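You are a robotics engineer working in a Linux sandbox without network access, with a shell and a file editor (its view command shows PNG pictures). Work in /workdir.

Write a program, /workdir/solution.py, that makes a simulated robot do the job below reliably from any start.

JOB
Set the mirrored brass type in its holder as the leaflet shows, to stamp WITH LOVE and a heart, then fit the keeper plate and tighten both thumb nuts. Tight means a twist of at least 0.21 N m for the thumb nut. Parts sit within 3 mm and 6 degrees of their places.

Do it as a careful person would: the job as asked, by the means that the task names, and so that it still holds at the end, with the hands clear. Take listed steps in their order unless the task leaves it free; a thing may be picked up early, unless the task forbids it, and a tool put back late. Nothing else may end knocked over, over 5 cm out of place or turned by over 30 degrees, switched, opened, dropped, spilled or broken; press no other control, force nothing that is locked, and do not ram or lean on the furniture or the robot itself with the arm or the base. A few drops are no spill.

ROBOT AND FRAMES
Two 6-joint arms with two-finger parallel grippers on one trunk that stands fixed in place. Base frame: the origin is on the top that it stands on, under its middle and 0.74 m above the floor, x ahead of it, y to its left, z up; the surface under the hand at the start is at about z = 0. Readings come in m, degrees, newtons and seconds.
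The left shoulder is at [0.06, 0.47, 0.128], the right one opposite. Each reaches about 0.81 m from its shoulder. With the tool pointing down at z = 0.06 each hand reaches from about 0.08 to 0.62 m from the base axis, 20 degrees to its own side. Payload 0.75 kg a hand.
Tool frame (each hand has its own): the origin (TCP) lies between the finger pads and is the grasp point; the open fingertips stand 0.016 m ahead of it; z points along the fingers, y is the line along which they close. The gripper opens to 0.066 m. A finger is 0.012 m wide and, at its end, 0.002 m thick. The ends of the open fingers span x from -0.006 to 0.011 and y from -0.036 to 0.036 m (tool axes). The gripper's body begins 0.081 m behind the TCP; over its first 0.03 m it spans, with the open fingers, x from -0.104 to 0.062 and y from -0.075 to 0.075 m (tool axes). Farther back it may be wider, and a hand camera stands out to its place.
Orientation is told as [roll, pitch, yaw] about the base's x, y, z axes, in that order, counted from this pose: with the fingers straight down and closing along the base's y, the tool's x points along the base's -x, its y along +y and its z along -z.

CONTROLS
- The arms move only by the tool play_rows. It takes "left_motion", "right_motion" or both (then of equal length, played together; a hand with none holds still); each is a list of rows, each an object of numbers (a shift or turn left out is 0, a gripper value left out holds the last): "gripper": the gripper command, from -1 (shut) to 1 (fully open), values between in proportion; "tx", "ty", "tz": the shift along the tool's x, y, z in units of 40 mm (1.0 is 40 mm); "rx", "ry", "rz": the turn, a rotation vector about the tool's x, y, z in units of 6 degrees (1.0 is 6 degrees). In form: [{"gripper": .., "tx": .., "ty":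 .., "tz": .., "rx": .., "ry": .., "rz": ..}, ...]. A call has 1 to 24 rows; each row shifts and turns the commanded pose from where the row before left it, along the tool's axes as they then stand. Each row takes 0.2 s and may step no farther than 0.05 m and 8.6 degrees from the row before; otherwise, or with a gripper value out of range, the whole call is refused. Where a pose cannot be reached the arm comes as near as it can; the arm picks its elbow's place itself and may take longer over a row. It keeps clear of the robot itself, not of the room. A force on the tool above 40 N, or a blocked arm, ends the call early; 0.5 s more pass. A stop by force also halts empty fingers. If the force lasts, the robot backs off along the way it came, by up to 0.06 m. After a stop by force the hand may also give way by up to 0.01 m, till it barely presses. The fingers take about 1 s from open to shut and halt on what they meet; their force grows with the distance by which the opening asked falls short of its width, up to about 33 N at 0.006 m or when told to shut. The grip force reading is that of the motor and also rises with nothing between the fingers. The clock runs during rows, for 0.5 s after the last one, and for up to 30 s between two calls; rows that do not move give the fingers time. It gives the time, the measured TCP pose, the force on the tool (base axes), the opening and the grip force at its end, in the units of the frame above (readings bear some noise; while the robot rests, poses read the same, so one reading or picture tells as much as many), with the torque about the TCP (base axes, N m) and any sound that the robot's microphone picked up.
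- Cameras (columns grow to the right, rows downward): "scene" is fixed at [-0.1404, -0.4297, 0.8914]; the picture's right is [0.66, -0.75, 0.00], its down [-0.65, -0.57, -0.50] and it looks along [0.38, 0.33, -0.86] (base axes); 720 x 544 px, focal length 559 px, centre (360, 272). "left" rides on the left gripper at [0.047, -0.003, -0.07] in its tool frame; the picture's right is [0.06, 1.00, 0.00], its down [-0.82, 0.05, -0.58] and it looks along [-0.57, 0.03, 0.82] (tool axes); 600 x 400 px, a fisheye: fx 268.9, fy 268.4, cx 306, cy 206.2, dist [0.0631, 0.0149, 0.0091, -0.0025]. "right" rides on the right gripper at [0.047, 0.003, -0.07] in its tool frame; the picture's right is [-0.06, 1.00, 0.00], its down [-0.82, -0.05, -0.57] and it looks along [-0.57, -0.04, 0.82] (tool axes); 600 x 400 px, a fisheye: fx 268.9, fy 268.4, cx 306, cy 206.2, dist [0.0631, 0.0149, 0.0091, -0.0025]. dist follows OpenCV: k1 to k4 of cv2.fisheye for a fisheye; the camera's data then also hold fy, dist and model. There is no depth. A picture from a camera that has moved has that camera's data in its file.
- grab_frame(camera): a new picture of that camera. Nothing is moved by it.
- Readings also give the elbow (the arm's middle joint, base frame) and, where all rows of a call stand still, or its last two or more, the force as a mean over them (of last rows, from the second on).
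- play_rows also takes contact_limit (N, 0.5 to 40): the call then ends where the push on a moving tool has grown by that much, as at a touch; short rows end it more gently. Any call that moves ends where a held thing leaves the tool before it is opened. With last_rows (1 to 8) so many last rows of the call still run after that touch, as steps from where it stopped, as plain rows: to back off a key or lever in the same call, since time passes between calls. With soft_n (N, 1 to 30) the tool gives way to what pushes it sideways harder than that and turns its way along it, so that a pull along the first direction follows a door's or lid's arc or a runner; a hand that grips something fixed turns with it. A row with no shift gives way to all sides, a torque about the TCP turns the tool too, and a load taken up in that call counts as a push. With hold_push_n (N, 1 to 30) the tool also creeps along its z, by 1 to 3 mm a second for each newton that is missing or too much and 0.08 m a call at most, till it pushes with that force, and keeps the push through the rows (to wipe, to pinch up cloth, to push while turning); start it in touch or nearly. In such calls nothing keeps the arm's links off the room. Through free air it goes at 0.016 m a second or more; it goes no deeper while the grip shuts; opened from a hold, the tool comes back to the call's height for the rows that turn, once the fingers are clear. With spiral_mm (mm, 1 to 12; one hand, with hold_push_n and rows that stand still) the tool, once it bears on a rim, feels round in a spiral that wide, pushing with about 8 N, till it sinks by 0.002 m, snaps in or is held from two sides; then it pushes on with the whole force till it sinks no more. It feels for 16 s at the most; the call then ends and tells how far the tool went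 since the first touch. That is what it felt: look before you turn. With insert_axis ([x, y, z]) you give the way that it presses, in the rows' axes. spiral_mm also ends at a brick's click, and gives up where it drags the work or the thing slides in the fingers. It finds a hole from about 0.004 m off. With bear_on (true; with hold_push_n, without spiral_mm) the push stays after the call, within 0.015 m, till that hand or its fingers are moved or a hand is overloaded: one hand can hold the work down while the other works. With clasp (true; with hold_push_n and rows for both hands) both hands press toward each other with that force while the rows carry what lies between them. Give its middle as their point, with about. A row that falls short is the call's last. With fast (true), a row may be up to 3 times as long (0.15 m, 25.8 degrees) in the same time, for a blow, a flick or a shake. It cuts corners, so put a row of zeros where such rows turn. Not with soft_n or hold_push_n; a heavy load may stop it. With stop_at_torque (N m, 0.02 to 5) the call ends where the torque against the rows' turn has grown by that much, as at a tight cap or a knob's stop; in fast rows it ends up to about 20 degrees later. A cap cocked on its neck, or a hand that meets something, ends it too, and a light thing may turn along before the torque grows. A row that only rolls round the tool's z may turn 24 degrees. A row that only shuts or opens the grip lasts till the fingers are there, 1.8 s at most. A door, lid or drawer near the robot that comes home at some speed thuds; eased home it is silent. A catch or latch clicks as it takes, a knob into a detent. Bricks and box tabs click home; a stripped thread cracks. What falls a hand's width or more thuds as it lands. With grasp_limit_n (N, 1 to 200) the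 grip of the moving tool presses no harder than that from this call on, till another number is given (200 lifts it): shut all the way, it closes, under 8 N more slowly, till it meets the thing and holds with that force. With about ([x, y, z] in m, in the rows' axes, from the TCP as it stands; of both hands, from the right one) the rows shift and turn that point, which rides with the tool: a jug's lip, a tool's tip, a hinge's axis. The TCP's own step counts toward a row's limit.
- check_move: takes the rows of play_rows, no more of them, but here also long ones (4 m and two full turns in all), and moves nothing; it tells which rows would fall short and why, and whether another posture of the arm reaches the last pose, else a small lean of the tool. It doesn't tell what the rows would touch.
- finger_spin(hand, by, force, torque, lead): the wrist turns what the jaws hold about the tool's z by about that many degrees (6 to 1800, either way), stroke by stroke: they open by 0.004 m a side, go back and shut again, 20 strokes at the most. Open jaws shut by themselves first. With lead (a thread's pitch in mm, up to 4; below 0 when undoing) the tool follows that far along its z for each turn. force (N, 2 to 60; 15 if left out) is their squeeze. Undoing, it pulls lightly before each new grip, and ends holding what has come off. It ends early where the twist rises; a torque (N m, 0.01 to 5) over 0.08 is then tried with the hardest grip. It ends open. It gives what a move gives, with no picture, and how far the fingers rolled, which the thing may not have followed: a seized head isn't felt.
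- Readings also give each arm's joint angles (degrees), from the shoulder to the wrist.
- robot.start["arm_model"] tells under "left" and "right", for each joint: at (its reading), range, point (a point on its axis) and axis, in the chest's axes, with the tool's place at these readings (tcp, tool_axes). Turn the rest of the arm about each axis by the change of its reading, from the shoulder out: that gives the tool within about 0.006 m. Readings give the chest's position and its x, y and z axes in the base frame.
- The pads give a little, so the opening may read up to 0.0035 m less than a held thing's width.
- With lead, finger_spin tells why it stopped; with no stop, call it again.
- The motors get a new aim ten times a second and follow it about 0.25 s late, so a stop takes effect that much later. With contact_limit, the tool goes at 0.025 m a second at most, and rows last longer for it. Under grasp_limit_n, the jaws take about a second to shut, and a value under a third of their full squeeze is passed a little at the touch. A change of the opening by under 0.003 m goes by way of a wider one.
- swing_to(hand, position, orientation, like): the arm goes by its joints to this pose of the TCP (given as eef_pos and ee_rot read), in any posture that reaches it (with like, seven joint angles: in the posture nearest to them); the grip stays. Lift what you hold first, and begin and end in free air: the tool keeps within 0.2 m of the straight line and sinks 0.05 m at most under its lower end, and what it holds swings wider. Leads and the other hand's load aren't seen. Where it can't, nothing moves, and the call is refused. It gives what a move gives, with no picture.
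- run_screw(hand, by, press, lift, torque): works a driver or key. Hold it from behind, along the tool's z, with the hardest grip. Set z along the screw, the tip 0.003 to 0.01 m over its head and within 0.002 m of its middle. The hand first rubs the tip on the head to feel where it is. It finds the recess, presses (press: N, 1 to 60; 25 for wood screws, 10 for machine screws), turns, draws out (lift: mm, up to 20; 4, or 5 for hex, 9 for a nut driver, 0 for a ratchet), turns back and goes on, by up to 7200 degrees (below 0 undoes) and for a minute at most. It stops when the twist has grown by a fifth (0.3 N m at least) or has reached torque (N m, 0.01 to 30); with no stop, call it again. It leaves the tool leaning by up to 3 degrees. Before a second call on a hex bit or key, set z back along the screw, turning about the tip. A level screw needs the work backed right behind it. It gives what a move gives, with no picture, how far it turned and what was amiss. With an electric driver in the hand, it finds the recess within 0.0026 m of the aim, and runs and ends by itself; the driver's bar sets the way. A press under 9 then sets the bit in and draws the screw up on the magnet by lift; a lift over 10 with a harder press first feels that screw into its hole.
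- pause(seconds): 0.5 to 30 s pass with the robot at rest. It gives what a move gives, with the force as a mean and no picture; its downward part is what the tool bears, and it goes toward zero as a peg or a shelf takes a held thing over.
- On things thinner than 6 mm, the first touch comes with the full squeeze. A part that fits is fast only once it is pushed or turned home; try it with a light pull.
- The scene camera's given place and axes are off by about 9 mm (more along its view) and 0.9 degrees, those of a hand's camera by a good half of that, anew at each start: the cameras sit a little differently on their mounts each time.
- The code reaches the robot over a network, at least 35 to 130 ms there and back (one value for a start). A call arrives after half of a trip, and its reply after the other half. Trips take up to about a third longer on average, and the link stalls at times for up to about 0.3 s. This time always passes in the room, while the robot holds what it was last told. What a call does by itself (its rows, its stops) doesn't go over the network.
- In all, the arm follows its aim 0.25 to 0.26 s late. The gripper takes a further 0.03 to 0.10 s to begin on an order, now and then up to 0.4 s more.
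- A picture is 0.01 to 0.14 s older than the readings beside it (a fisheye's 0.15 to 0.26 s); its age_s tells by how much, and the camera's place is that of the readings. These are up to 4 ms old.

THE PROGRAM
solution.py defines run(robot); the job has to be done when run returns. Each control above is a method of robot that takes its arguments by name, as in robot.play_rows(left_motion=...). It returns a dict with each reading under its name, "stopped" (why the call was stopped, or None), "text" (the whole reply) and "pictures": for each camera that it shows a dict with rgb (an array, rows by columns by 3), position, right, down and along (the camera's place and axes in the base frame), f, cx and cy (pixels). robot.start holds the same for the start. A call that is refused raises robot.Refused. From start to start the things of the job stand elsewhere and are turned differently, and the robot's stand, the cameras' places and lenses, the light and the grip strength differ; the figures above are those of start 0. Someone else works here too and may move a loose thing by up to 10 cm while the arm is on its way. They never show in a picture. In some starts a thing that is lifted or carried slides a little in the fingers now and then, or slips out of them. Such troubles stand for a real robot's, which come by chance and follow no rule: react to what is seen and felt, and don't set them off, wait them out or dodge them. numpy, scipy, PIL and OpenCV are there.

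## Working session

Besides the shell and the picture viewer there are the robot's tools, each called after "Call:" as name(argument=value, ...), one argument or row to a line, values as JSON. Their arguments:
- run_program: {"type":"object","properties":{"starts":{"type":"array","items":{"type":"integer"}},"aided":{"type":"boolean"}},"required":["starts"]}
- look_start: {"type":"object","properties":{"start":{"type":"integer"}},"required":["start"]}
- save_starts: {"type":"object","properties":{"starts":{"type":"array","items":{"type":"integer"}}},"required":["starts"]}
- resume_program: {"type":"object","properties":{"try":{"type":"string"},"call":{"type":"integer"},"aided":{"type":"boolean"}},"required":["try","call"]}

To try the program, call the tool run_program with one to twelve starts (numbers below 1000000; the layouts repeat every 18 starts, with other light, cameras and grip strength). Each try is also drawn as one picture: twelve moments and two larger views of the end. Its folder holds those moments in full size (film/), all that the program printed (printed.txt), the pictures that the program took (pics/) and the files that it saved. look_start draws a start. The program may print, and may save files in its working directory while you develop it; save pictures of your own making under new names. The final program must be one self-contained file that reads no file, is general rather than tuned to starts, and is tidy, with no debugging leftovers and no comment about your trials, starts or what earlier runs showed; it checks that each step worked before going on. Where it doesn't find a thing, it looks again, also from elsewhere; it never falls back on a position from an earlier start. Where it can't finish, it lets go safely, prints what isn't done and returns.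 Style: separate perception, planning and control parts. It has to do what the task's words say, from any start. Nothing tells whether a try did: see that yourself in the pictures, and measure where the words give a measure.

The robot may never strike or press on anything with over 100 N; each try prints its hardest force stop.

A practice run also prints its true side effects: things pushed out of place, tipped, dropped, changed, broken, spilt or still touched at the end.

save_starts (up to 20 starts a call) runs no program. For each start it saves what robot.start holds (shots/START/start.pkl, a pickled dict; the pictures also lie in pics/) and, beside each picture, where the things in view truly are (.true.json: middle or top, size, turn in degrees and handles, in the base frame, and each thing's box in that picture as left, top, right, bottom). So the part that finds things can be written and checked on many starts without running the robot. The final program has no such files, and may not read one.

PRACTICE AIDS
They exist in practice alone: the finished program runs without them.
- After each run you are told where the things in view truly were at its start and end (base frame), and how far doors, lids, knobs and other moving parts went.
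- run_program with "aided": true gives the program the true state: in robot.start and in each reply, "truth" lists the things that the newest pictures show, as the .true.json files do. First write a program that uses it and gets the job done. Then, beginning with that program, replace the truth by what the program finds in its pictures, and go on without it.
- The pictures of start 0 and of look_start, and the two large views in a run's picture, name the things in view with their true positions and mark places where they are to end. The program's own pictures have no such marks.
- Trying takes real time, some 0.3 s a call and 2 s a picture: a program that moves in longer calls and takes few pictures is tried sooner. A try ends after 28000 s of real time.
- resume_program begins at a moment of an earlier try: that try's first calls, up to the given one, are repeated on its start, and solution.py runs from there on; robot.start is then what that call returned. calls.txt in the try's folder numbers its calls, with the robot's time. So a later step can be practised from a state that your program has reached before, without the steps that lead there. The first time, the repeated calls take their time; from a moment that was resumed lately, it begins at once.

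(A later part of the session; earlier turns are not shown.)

```bash
cd /workdir; ls; wc -l src/*.py
```

```text
dev
pics
runs
shots
solution.py
src
start0
   181 src/a_geometry.py
   219 src/b_models.py
   238 src/c_vision.py
   147 src/d_calibrate.py
   313 src/e_things.py
   217 src/f_world.py
   346 src/g_plan.py
   153 src/m_control.py
   346 src/n_skills.py
   160 src/p_job.py
  2320 total
```

```bash
cd /workdir; cat src/n_skills.py
```

```text
# ======================================================================================
# Control: handling things
# ======================================================================================

# Places (for the left hand), yaw, pitch and roll from which each hand looks over the table.
SURVEY = [((0.30, 0.32, 0.20), 0, 10, 0), ((0.35, 0.26, 0.16), 0, 0, 0), ((0.33, 0.08, 0.16), 0, 0, 0),
          ((0.21, 0.07, 0.15), 0, 10, 0), ((0.17, 0.24, 0.20), 0, 15, 0), ((0.26, 0.27, 0.16), 90, 0, 0),
          ((0.23, 0.04, 0.11), 90, 0, 0), ((0.26, 0.16, 0.14), -45, 0, 25), ((0.24, 0.10, 0.11), -90, 0, 0),
          ((0.24, 0.17, 0.15), -170, 0, 0), ((0.20, 0.27, 0.17), -90, 0, 0)]
PARKED = (0.24, 0.40, 0.20), 0, 0, 0
GIVE = 1.1 * MM  # by about this much the opening reads less than the width of what is held


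class Missing(Setback):
    """A thing is not where it was thought to be."""

    def __init__(self, thing, message):
        super().__init__(f"the {thing.name or 'block'} {message}")
        self.thing = thing


def station(hand, place, yaw, pitch, roll):
    """A tool pose that is given for the left hand, mirrored for the right one."""
    return tool_pose(np.array(place) * [1, hand.side, 1], hand.side * yaw * DEG, pitch * DEG,
                     hand.side * roll * DEG)


def survey(rig, lift):
    """Pictures of the whole table; the hands start high or parked, and end parked."""
    def go(hand, view):
        goal = hand.eye.joints(raised(station(hand, *view), lift))
        hand.follow(sweep(hand.eye, [hand.joints, goal], hand.skin), opening=FULL_OPENING, rest=1)

    pictures = []
    go(rig.hands[1], PARKED)
    for hand in rig.hands:
        for view in SURVEY:
            go(hand, view)
            pictures.append(hand.look())
        go(hand, PARKED)
    return pictures


def around(point, reach):
    return [(value - reach, value + reach) for value in point[:2]]


class Handler:
    """Takes things, carries them and puts them down, and keeps the world up to date."""

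    def __init__(self, rig, world):
        self.rig, self.hands, self.world = rig, rig.hands, world
        self.origin = None  # the pose from which the last thing was taken

    def park(self, hand):
        target = station(hand, *PARKED)
        if length(hand.tool[:3, 3] - target[:3, 3]) > 30 * MM:
            self.go(hand, target)

    def go(self, hand, target):
        thing = hand.held and hand.held.thing
        hand.rise()
        route = plan_route(Room(self.world, [thing]), hand, target, hand.skin,
                           0.6 if thing is self.world.keeper else 1.0)
        hand.follow(route, opening=None if thing else FULL_OPENING, rest=1)

    def hover(self, hand, tool):
        """Brings a hand over a tool pose and takes a picture there."""
        for other in self.hands:
            if other is not hand:
                self.park(other)
        target = lifted(tool, hand.skin)
        self.go(hand, target)
        if length(hand.tool[:3, 3] - target[:3, 3]) > 6 * MM:
            hand.move(target, rest=1)
        if length(hand.tool[:3, 3] - target[:3, 3]) > 6 * MM:
            hand.failed.append(tool)
            raise Setback(f"the {hand.name} arm fell short")
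        return hand.look()

    def look_at(self, point, count, distance=0.2):
        views = plan_views(Room(self.world), self.hands, point, count, distance)
        return [self.hover(hand, tool) for hand, tool in sorted(views, key=lambda view: view[0].side)]

    def approach(self, move):
        """Measures a thing from over it; gives the Move that fits what was seen, or None."""
        thing = move.grip.thing
        tool = thing.pose @ move.grip.tool
        picture = self.hover(move.hand, tool)
        if not self.world.examine(thing, picture):
            raise Missing(thing, "is not where it was")
        self.world.examine_around(thing, picture)
        return Planner(self.world, self.hands, thing, []).renew(move, tool)

    def pick(self, move):
        hand, grip, thing = move.hand, move.grip, move.grip.thing
        tool = thing.pose @ grip.tool
        hand.failed.append(tool)
        hand.move(lifted(tool, hand.skin), opening=move.opening, rest=1)
        if move.opening < grip.width + 12 * MM:
            top = apply(thing.pose, thing.shape.corners())[..., 2].max()
            over = raised(tool, top + 8 * MM - apply(tool, FINGER)[:, 2].min())
            hand.move(over)
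            if abs(step_between(over, hand.tool)[1]) > 0.7 * MM:
                hand.move(over)
        hand.move(tool, touch=True)
        log('pick', thing.name, hand.name, f'ease {move.ease:.2f} open {move.opening*1e3:.0f} lean {tilt_of(-tool[:3,2])/DEG:.0f} err', step_between(tool, hand.tool)/([MM]*3+[DEG]*3))
        if hand.tool[2, 3] > tool[2, 3] + 2 * MM:
            hand.move(tool, touch=True)
        if hand.tool[2, 3] > tool[2, 3] + 5.5 * MM:
            raise Missing(thing, "could not be reached")
        reached = inverse(thing.pose) @ hand.tool
        hand.grip(0)
        log('  width', f'{(hand.opening-grip.width)*1e3:.1f}', hand.read('gripper_force'))
        if abs(hand.opening + GIVE - grip.width) > 3 * MM:
            hand.grip(move.opening)
            raise Missing(thing, "is not between the fingers")
        x, _, z = step_between(grip.tool, reached)[:3]
        hand.held = Grip(thing, grip.tool @ shift(x, 0, z), grip.width, grip.square, 0)
        hand.failed.pop()
        self.origin = thing.pose
        self.world.forget(thing)
        hand.rise()
        self.check_hold(hand)

    def check_hold(self, hand):
        thing = hand.held.thing
        thing.pose = hand.carried
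        if hand.opening < hand.held.width - GIVE - 5 * MM:
            hand.held = None
            raise Missing(thing, "has slipped out")

    def bring(self, hand, where):
        """Carries the held thing over a pose and measures how it sits in the fingers."""
        picture = self.hover(hand, where @ hand.held.tool)
        self.check_hold(hand)
        thing = hand.held.thing
        seen = examine_held(thing, picture)
        log('  held', seen, step_between(hand.held.tool, inverse(thing.pose) @ hand.tool)/([MM]*3+[DEG]*3))
        hand.held.tool = inverse(thing.pose) @ hand.tool
        return picture

    def let_go(self, hand, where):
        """Opens the fingers on a thing that has come to rest at a pose, and goes up."""
        grip = hand.held
        hand.grip(grip.width + RELEASE)
        hand.held, grip.thing.pose, grip.thing.views = None, where, []
        hand.rise()

    def put_down(self, hand, where):
        thing = hand.held.thing
        self.bring(hand, where)
        hand.carry(raised(where, 20 * MM), raised(where, 4 * MM))
        hand.carry(raised(where, -1 * MM), step=3 * MM, touch=True)
        if hand.carried[2, 3] > where[2, 3] + 1.5 * MM:
            hand.carry(raised(where, -2 * MM), step=3 * MM, touch=True)
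        log('put', thing.name, where[:3, 3]/MM, step_between(where, hand.carried)/([MM]*3+[DEG]*3))
        if hand.carried[2, 3] > where[2, 3] + 7 * MM:
            hand.failed.append(where @ hand.held.tool)
            raise Setback(f"something is in the way of the {thing.name or 'block'}")
        if thing is not self.world.keeper:
            self.world.loose.append(thing)
        self.let_go(hand, where)


def slanted(seat, side, edge, height, angle):
    """The keeper tipped about one long edge of its window, which is so many millimetres aside and up."""
    return (shift(side * edge * MM, 0, RAIL_TOP + height * MM) @ pose(rot_y(side * angle * DEG))
            @ shift(-side * WINDOW_HALF, 0, -RAIL_TOP) @ seat)


class Fitter(Handler):
    """Fits things to the holder. Seats are poses in its frame; offsets from them are in millimetres."""

    # The keeper dips one edge of its window beside the row, lines the blocks up with it and levels out.
    COMB = (12.5, 32, 28), (12.5, 20, 28), (7, 19.5, 28), (7, 19.3, 14), (7.3, 19, 0)
    THREAD = 1 * MM
    NUT_OPENING = 38 * MM
    FLAT = 45 * DEG  # from one of the nut's eight flats to the next
    TIGHT = 0.33  # N m; this leaves the 0.21 N m wanted after the wrist's friction and the noise of the reading

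    def offset(self, hand, seat):
        return ((inverse(self.world.holder.pose) @ hand.carried)[:3, 3] - seat[:3, 3]) / MM

    def steer(self, hand, seat, *offsets, **options):
        """Carries the held thing through offsets from its seat; gives the offset that it reaches."""
        hand.carry(*(self.world.holder.pose @ shift(*np.array(offset) * MM) @ seat for offset in offsets), **options)
        log('   steer', np.array(offsets[-1]), self.offset(hand, seat), step_between(self.world.holder.pose @ seat, hand.carried)[3:] / DEG, hand.read('contact_force')[2])
        return self.offset(hand, seat)

    def line_up(self, hand, seat, offset, within):
        for _ in range(4):
            if (np.abs(self.steer(hand, seat, offset, step=6 * MM) - offset) < within).all():
                return

    def thread_on(self, hand, seat, spots, above, below):
        """Lowers the held thing at one spot after another till it goes down; gives that spot or None."""
        for spot in spots:
            if self.steer(hand, seat, (*spot, above), (*spot, below), step=3 * MM, touch=True)[2] < below + 3:
                return spot
        return None

    def present(self, hand, seat):
        """Carries the held thing over a seat, and measures both it and the holder."""
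        picture = self.bring(hand, self.world.holder.pose @ seat)
        if not self.world.examine_holder(picture, [hand.held.thing]):
            raise Missing(self.world.holder, "is not where it was")
        return picture

    def set_block(self, hand, seat):
        world, block = self.world, hand.held.thing
        picture = self.present(hand, shift(0, 3 * MM, 0) @ seat)
        log('  in hand', sorted([(round(v[0], 2), k) for k, v in read_letter([picture], block.pose).items()])[-2:])
        world.examine_row(picture, world.row[-1:])
        taken = world.seat(world.row[-1])[1, 3] + BLOCK_HALF if world.row else -SLOT_HALF
        least, most = (np.array([taken + BLOCK_HALF, SLOT_HALF - BLOCK_HALF]) - seat[1, 3]) / MM
        aside = min(least + 3, most - 1.5)
        self.line_up(hand, seat, (0, least + 4, 40), (1.8, 1.8, 3))
        self.steer(hand, seat, (0, least + 4, 22), (0, aside, 12), step=8 * MM)
        spots = [(x, aside + y) for x, y in ((0, 0), (0, 0), (1, 0), (-1, 0), (0, -1), (2, -1), (-2, -1), (0, -2))]
        if self.thread_on(hand, seat, spots, 11.5, 2.3) is None:
            raise Setback(f"the {block.name} does not go into the slot")
        aim = np.array([0, 0.2])
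        for within in 0.5, 0.6, 0.8, 1.0, 1.3:
            miss = self.steer(hand, seat, (*aim, 3.5), (*aim, -1), step=2 * MM, touch=True)[:2] - (0, 0.2)
            if (np.abs(miss) < (2 * within, within)).all():
                break
            aim = aim - 0.4 * miss
        world.row.append(block)
        self.let_go(hand, world.holder.pose @ shift(*miss * MM, 0) @ seat)
        picture = hand.look()
        world.examine_holder(picture)
        unseen = world.examine_row(picture, world.row)
        log('  row', [b.name for b in unseen], *[f"{b.name}:{(world.seat(b)[:2,3]-slot_pose(i)[:2,3])*1e3}{(heading(world.seat(b)[:3,0])/DEG+90)%180-90:.0f}" for i, b in enumerate(world.row)])
        if block in unseen:
            raise Missing(block, "does not stand in the slot")

    def fit_keeper(self, hand, seat):
        world = self.world
        along = (world.seat(world.row[0])[1, 3] + world.seat(world.row[-1])[1, 3]) / 2 / MM
        room = Room(world, [world.keeper])
        side = max((1, -1), key=lambda side: room.ease(
            hand.eye, world.holder.pose @ slanted(seat, side, *self.COMB[1]) @ hand.held.tool))
        for attempt, nudge in enumerate((0, 0, 1.2, -1.2, 0, 2.2, -2.2)):
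            before = hand.held.tool
            self.bring(hand, world.holder.pose @ shift(55 * MM, 0, 0) @ seat)
            picture = self.hover(hand, world.holder.pose @ seat @ hand.held.tool)
            unseen = world.examine_row(picture, world.row)
            log('  row', [b.name for b in unseen], *[f"{b.name}:{(world.seat(b)[:2,3]-slot_pose(i)[:2,3])*1e3}" for i, b in enumerate(world.row)])
            if len(unseen) > 6:
                raise Missing(world.holder, "is not where it was")
            # An end of the keeper that was held up by the row has to go farther out.
            tipped = rotation_vector(seat @ before @ inverse(seat @ hand.held.tool))[0]
            log('  keeper', attempt, side, along, tipped / DEG)
            along += 1.3 * np.sign(tipped) if attempt and abs(tipped) > 1.2 * DEG else 0
            stages = [shift(0, (along + nudge) * MM, 0) @ slanted(seat, side, *stage) for stage in self.COMB]
            hand.carry(world.holder.pose @ raised(stages[0], 8 * MM))
            self.line_up(hand, stages[0], (0, 0, 0), (1.5, 1.2, 2))
            hand.carry(*(world.holder.pose @ stage for stage in stages[1:]), step=3 * MM, touch=True)
            log('  combed', self.offset(hand, seat), hand.read('contact_force')[2])
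            spots = [(x, y + (along + nudge) / 2) for x, y in ((0, 0), (1, 0), (-1, 0), (0, 1.2), (0, -1.2))]
            spot = self.thread_on(hand, seat, spots, 19, 11) if self.offset(hand, seat)[2] < 21.3 else None
            if spot and self.thread_on(hand, seat, [spot] * 2, 8, 1):
                world.fitted.append(world.keeper)
                self.let_go(hand, world.holder.pose @ seat)
                picture = hand.look()
                unseen = world.examine_row(picture, world.row)
                log('  row', [b.name for b in unseen], *[f"{b.name}:{(world.seat(b)[:2,3]-slot_pose(i)[:2,3])*1e3}" for i, b in enumerate(world.row)])
                return
        raise Setback("the keeper does not go over the row and the studs")

    def start_nut(self, hand, seat):
        """Puts the held nut on a stud."""
        world, nut = self.world, hand.held.thing
        self.present(hand, seat)
        self.line_up(hand, seat, (0, 0, 4), (1, 1, 2))
        ring = [(math.cos(angle), math.sin(angle)) for angle in np.arange(5) * 144 * DEG]
        spots = [(0, 0)] * 2 + [(radius * x, radius * y) for radius in (1.2, 2.4) for x, y in ring]
        if self.thread_on(hand, seat, spots, 2.5, -5) is None:
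            raise Setback("the nut does not go onto the stud")
        world.fitted.append(nut)
        self.let_go(hand, world.holder.pose @ shift(0, 0, -5 * MM) @ seat)

    def find_nut(self, hand, nut, tool):
        """Measures a nut on its stud from over it; gives its height over the keeper."""
        picture = self.hover(hand, tool)
        if not self.world.examine_holder(picture):
            raise Missing(self.world.holder, "is not where it was")
        height = self.world.examine_nut(picture, nut)
        if height is None:
            raise Missing(nut, "is not on its stud")
        return height

    def pinch_nut(self, hand, where, aside=0.0):
        """Shuts the fingers on a nut on its stud, with the wrist as it stands."""
        tool = over_nut(hand.eye, where, hand.joints[5]) @ shift(-aside, 0, 0)
        for _ in range(2):
            if length(hand.tool[:3, 3] - tool[:3, 3]) > 1.5 * MM:
                hand.move(tool, opening=self.NUT_OPENING, touch=True)
        hand.grip(0)
        log('  pinch', step_between(tool, hand.tool)[:3] / MM, hand.opening / MM, hand.read('gripper_force'))
        if abs(hand.opening - 25.5 * MM) > 3.5 * MM:
            hand.grip(self.NUT_OPENING)
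            raise Setback("the nut is not between the fingers")

    def pull_tight(self, hand, where):
        """Turns a nut bit by bit with the middle of the pads; true once it withstands enough."""
        self.pinch_nut(hand, where, PAD[0, 3])
        tight = False
        trace = []
        for _ in range(18):
            hand.roll(2.5 * DEG, rest=2)
            trace.append(round(hand.twist, 2))
            if hand.twist > self.TIGHT:
                hand.send([{}] * 3)
                trace.append(('again', round(hand.twist, 2), round(hand.opening / MM, 1)))
                tight = hand.twist > self.TIGHT
                if tight:
                    break
        log('  pulled', tight, trace, hand.opening / MM)
        hand.grip(self.NUT_OPENING)
        return tight

    def tighten(self, nut):
        """Runs a nut down stroke by stroke and pulls it tight."""
        world = self.world
        hand, first, last = plan_strokes(Room(world, world.fitted), self.hands, world.seated(nut))
        log('  strokes', hand.name, first / DEG, last / DEG)
        above = over_nut(hand.eye, world.seated(nut), first)
        height = self.find_nut(hand, nut, above)
        for _ in range(math.ceil((height / self.THREAD + 4) * 360 * DEG / (last - first))):
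            self.pinch_nut(hand, raised(world.seated(nut), max(height, 0)))
            start = hand.joints[5]
            firm = hand.roll(last - start, 12 * DEG, torque=0.1)
            height -= self.THREAD * (hand.joints[5] - start) / (360 * DEG)
            log('  stroke', firm, round((hand.joints[5] - start) / DEG), round(hand.twist, 2), round(hand.opening / MM, 1), round(height / MM, 1))
            hand.grip(self.NUT_OPENING)
            hand.roll(-self.FLAT * math.floor((hand.joints[5] - first) / self.FLAT + 0.2))
            if firm and self.pull_tight(hand, raised(world.seated(nut), max(height, 0))):
                if self.find_nut(hand, nut, above) > 2.5 * MM:
                    raise Setback("the nut jams above the keeper")
                world.tight.append(nut)
                return
        raise Setback("the nut does not get tight")
```

```bash
cd /workdir; cat src/m_control.py src/p_job.py
```

```text
# ======================================================================================
# Control: the arms
# ======================================================================================

class Rig:
    """The robot with its latest readings and its two hands."""

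    def __init__(self, robot):
        self.robot, self.readings = robot, robot.start
        self.hands = [Hand(self, "left", 1), Hand(self, "right", -1)]

    def call(self, control, **arguments):
        try:
            reply = getattr(self.robot, control)(**arguments)
        except self.robot.Refused as refusal:
            raise Setback(f"{control} was refused: {refusal}") from refusal
        if "left_eef_pos" in reply:
            self.readings = reply
        return reply


class Hand:
    """One arm, moved by true poses.

    Friction lets each joint stand still while its command crosses a dead band. The hand keeps
    track of how far the command lies from the middle of that band (the lead) and takes up the slack.
    """

    STILL = np.array([0.06, 0.08, 0.1, 0.1, 0.1, 0.1]) * DEG

    def __init__(self, rig, name, side):
        self.rig, self.name, self.side = rig, name, side
        self.linkage = Linkage(rig.readings, name)
        self.eye = Eye(self.linkage, rig.readings["pictures"][name], self.read_pose())
        self.lead = np.zeros(6)
        self.held = None  # the Grip on what the hand holds
        self.failed = []  # tool poses at which a grasp has failed

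    def read(self, key):
        return self.rig.readings[f"{self.name}_{key}"]

    def read_pose(self):
        roll, pitch, yaw = np.array(self.read("ee_rot")) * DEG
        return tool_pose(self.read("eef_pos"), yaw, pitch, roll)

    @property
    def joints(self):
        return self.linkage.solve(self.read_pose())

    @property
    def tool(self):
        return self.eye.tool(self.joints)

    @property
    def opening(self):
        return self.read("gripper_width")

    @property
    def twist(self):
        """The torque, friction included, with which the wrist rolls clockwise."""
        return float(-self.read_pose()[:3, 2] @ self.read("ft_torque"))

    @property
    def carried(self):
        """The pose of the thing that is held."""
        return self.tool @ inverse(self.held.tool)

    @property
    def skin(self):
        """Points on the fingers and on what they hold."""
        if self.held:
            return np.vstack([finger_skin(self.held.width), self.held.load])
        return finger_skin(FULL_OPENING)

    def look(self):
        data = self.rig.call("grab_frame", camera=self.name)["pictures"][self.name]
        picture = Picture(data["rgb"], self.eye, self.joints, self.opening)
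        picture.cover_fingers()
        return picture

    def send(self, rows, **options):
        for start in range(0, len(rows), 24):
            reply = self.rig.call("play_rows", **{f"{self.name}_motion": rows[start:start + 24]}, **options)
            if reply["stopped"]:
                self.lead = np.zeros(6)
                raise Setback(f"the {self.name} arm was stopped: {reply['stopped']}")

    def grip(self, opening):
        self.send([{"gripper": 2 * opening / FULL_OPENING - 1}])

    def roll(self, angle, step=24 * DEG, torque=None, rest=0):
        """Rolls the wrist alone, clockwise as seen from above; true if that torque has stopped it."""
        count = max(math.ceil(abs(angle) / step), 1)
        rows = [{"rz": float(angle / count / (6 * DEG))}] * count + [{}] * rest
        limit = {"stop_at_torque": torque} if torque else {}
        stopped = self.rig.call("play_rows", **{f"{self.name}_motion": rows}, **limit)["stopped"]
        if not stopped:
            self.lead[5] = math.copysign(self.dead_band(self.joints)[1][5], angle)
            return False
        self.lead = np.zeros(6)
        if "torque" not in stopped:
            raise Setback(f"the {self.name} arm was stopped: {stopped}")
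        return True

    def dead_band(self, joints):
        """Middle and half width of each joint's dead band; the shoulder's grows with the reach."""
        upper, fore, _ = self.linkage.links
        reach = upper * math.sin(joints[1]) + fore * math.sin(joints[1] + joints[2]) - 0.45
        return (np.array([0, -3.4 * reach, 0, 0, 0, 0]) * DEG,
                np.array([0.3, 0.58 + 1.3 * reach, 0.4, 0.12, 0.13, 0.27]) * DEG)

    def follow(self, goals, opening=None, touch=False, rest=0):
        """Leads the joints through a list of goals; with touch, something may hold them back."""
        first = self.joints
        at, side = first, np.zeros(6)
        commands = [first + self.dead_band(first)[0] + self.lead]
        for goal in goals:
            moves = np.abs(goal - at) > self.STILL
            side, at = np.where(moves, np.sign(goal - at), side), np.where(moves, goal, at)
            for joints in [first, goal] if len(commands) == 1 and len(goals) > 1 else [goal]:
                middle, band = self.dead_band(joints)
                commands.append(joints + middle + side * band)
        poses = [self.linkage.forward(command) for command in commands]
        steps = [step_between(a, b) / ([40 * MM] * 3 + [6 * DEG] * 3) for a, b in zip(poses, poses[1:])]
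        rows = [dict(zip(("tx", "ty", "tz", "rx", "ry", "rz"), map(float, step))) for step in steps]
        if opening is not None:
            rows[0]["gripper"] = 2 * opening / FULL_OPENING - 1
        self.send(rows + [{}] * rest, fast=any(length(s[:3]) > 1.24 or length(s[3:]) > 1.42 for s in steps))
        middle, band = self.dead_band(self.joints)
        self.lead = commands[-1] - middle - self.joints
        if not touch:
            travel = np.abs(self.joints - first)
            driven = (side != 0) & (travel > self.STILL)
            surprise = np.where(driven, side * band, np.clip(self.lead, -band, band)) - self.lead
            self.lead += surprise * (1 if travel.max() > 12 * DEG or np.abs(surprise).max() > 0.9 * DEG else 0.5)

    def move(self, *targets, step=12 * MM, **options):
        """Goes through tool poses on straight lines."""
        poses = (self.tool,) + targets
        goals = [goal for a, b in zip(poses, poses[1:]) for goal in straight(self.eye, a, b, step)]
        self.follow(eased(self.joints, goals), **options)

    def carry(self, *targets, **options):
        """The same with poses of the thing that is held."""
        self.move(*(target @ self.held.tool for target in targets), **options)

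    def rise(self):
        """Goes straight up to the height for travel."""
        target = lifted(self.tool, self.skin)
        if target[2, 3] > self.tool[2, 3] + 5 * MM:
            self.move(target, step=15 * MM, rest=1)


# ======================================================================================
# The job
# ======================================================================================

def explore(rig):
    """Calibrates the arms and finds everything on the table, if need be from other heights too."""
    eyes = [hand.eye for hand in rig.hands]
    for lift in 0, 30 * MM, 15 * MM:
        pictures = survey(rig, lift)
        poses = calibrate(eyes, pictures)
        leaflet = find_leaflet(pictures, poses["board"]) if poses else None
        if leaflet is not None:
            world = World(poses, leaflet, [apply(eye.base, eye.linkage.shoulder) for eye in eyes])
            world.take_stock(pictures)
            return world
    raise Setback("the board, the holder, the keeper and the leaflet were not all found")


def turned(seat, angles):
    return [seat @ pose(rot_z(angle * DEG)) for angle in angles]


class Job(Fitter):
    """Decides step by step what is to be done next, and makes up for setbacks."""

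    def __init__(self, rig, world):
        super().__init__(rig, world)
        self.missing = []  # things that have to be looked for
        self.surveys = 0

    def undone(self):
        world = self.world
        return ([f"set {name}" for name in ROW[len(world.row):]] + ["fit the keeper"] * (not world.fitted)
                + ["tighten a nut"] * (2 - len(world.tight)))

    def work(self):
        setbacks = 0
        for _ in range(120):
            if not self.undone() or setbacks > 25 or self.surveys > 5:
                return
            try:
                self.step()
            except Setback as setback:
                print(f"Setback: {setback}")
                log('SETBACK', setback)
                setbacks += 1
                self.missing += [setback.thing] if isinstance(setback, Missing) else []

    def step(self):
        world = self.world
        loose_nuts = [nut for nut in world.fitted[1:] if nut not in world.tight]
        if any(hand.held for hand in self.hands):
            self.put_away()
        elif self.missing:
            self.search(self.missing.pop())
        elif len(world.row) < len(ROW):
            name = ROW[len(world.row)]
            seats = turned(slot_pose(len(world.row)), (0, 180) if name in SYMMETRIC else (0,))
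            self.fetch(name, self.choose_block(name), seats, self.set_block)
        elif not world.fitted:
            self.fetch("keeper", world.keeper, turned(shift(0, 0, RAIL_TOP), (0, 180)), self.fit_keeper)
        elif loose_nuts:
            self.tighten(loose_nuts[0])
        else:
            nut = max(world.nuts[::-1], key=lambda nut: nut.sure and nut.standing, default=None)
            sides = [-world.seat(fitted)[1, 3] for fitted in world.fitted[1:]] or [world.seat(nut or world.holder)[1, 3]]
            stud = shift(0, math.copysign(STUD_OFFSET, sides[0]), STUD_TOP)
            self.fetch("nut", nut, turned(stud, range(0, 360, 30)), self.start_nut)

    def choose_block(self, name):
        """The block that is the one wanted, or else the one that most likely is."""
        def doubt(block):
            if block.name == name:
                return 0 if block.sure else 1
            if block.name is None:
                return 2 if block.standing else 3
            return 5 if block.sure else 4

        block = min(self.world.blocks[::-1], key=doubt, default=None)
        return block if block and doubt(block) < 5 else None

    def fetch(self, name, thing, seats, fit):
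        """Takes a thing one stage nearer to one of its seats."""
        world = self.world
        if thing is None:
            return self.look_over()
        goals = [world.holder.pose @ seat for seat in seats]
        move = Planner(world, self.hands, thing, goals).plan()
        if not move:
            raise Missing(thing, "cannot be taken")
        old = thing.pose
        move = self.approach(move)
        log('approach', name, thing.name, thing.sure, bool(move), step_between(old, thing.pose)/([MM]*3+[DEG]*3))
        if thing in world.blocks and thing.standing and not thing.sure:
            self.read_closely(thing)
        elif move and (thing.name == name or not thing.standing):
            self.pick(move)
            where, final = Planner(world, self.hands, thing, goals).place(move.hand, move.hand.held)
            if where is None:
                raise Setback(f"there is no place for the {name}")
            if final:
                fit(move.hand, inverse(world.holder.pose) @ where)
            else:
                self.put_down(move.hand, where)

    def read_closely(self, block):
        pictures = block.views[-1:] + self.look_at(block.middle + 15 * MM * UP, 2, 0.13)
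        lead = self.world.name_block(block, pictures)
        log('read closely', block.name, lead)
        if block.name is None:
            raise Missing(block, "cannot be read")
        block.sure = True

    def put_away(self):
        for hand in self.hands:
            if hand.held:
                hand.rise()
                self.check_hold(hand)
                planner = Planner(self.world, self.hands, hand.held.thing, [self.origin])
                self.put_down(hand, planner.refuge(hand, hand.held, self.origin))

    def search(self, thing):
        """Looks for a thing round the place where it was last known to be."""
        self.world.forget(thing)
        if thing in (self.world.holder, self.world.keeper):
            self.look_over()
        else:
            self.world.take_stock(self.look_at(thing.middle, 4, 0.22), around(thing.middle, 0.14))
        log('stock', [(t.name, np.round(t.middle * 1e3).astype(int).tolist(), round(tilt_of(t.pose[:3, 2]) / DEG)) for t in self.world.loose if length(t.middle - thing.middle) < 0.16])

    def look_over(self):
        self.surveys += 1
        for hand in self.hands:
            self.park(hand)
        pictures = survey(self.rig, self.surveys % 3 * 12 * MM)
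        self.world.find_bars(pictures)
        self.world.take_stock(pictures)
        log('survey', [(t.name, np.round(t.middle * 1e3).astype(int).tolist(), round(tilt_of(t.pose[:3, 2]) / DEG)) for t in self.world.loose])

    def leave(self):
        """Lets go of what is held and takes both hands clear."""
        for action in [self.put_away] * 2 + [functools.partial(self.park, hand) for hand in self.hands]:
            try:
                action()
            except Setback as setback:
                print(f"Setback: {setback}")


def run(robot):
    rig = Rig(robot)
    try:
        job = Job(rig, explore(rig))
    except Setback as setback:
        print(f"Nothing was done: {setback}")
        return
    job.work()
    job.leave()
    print("Not done: " + ", ".join(job.undone()) if job.undone() else "The job is done.")
```

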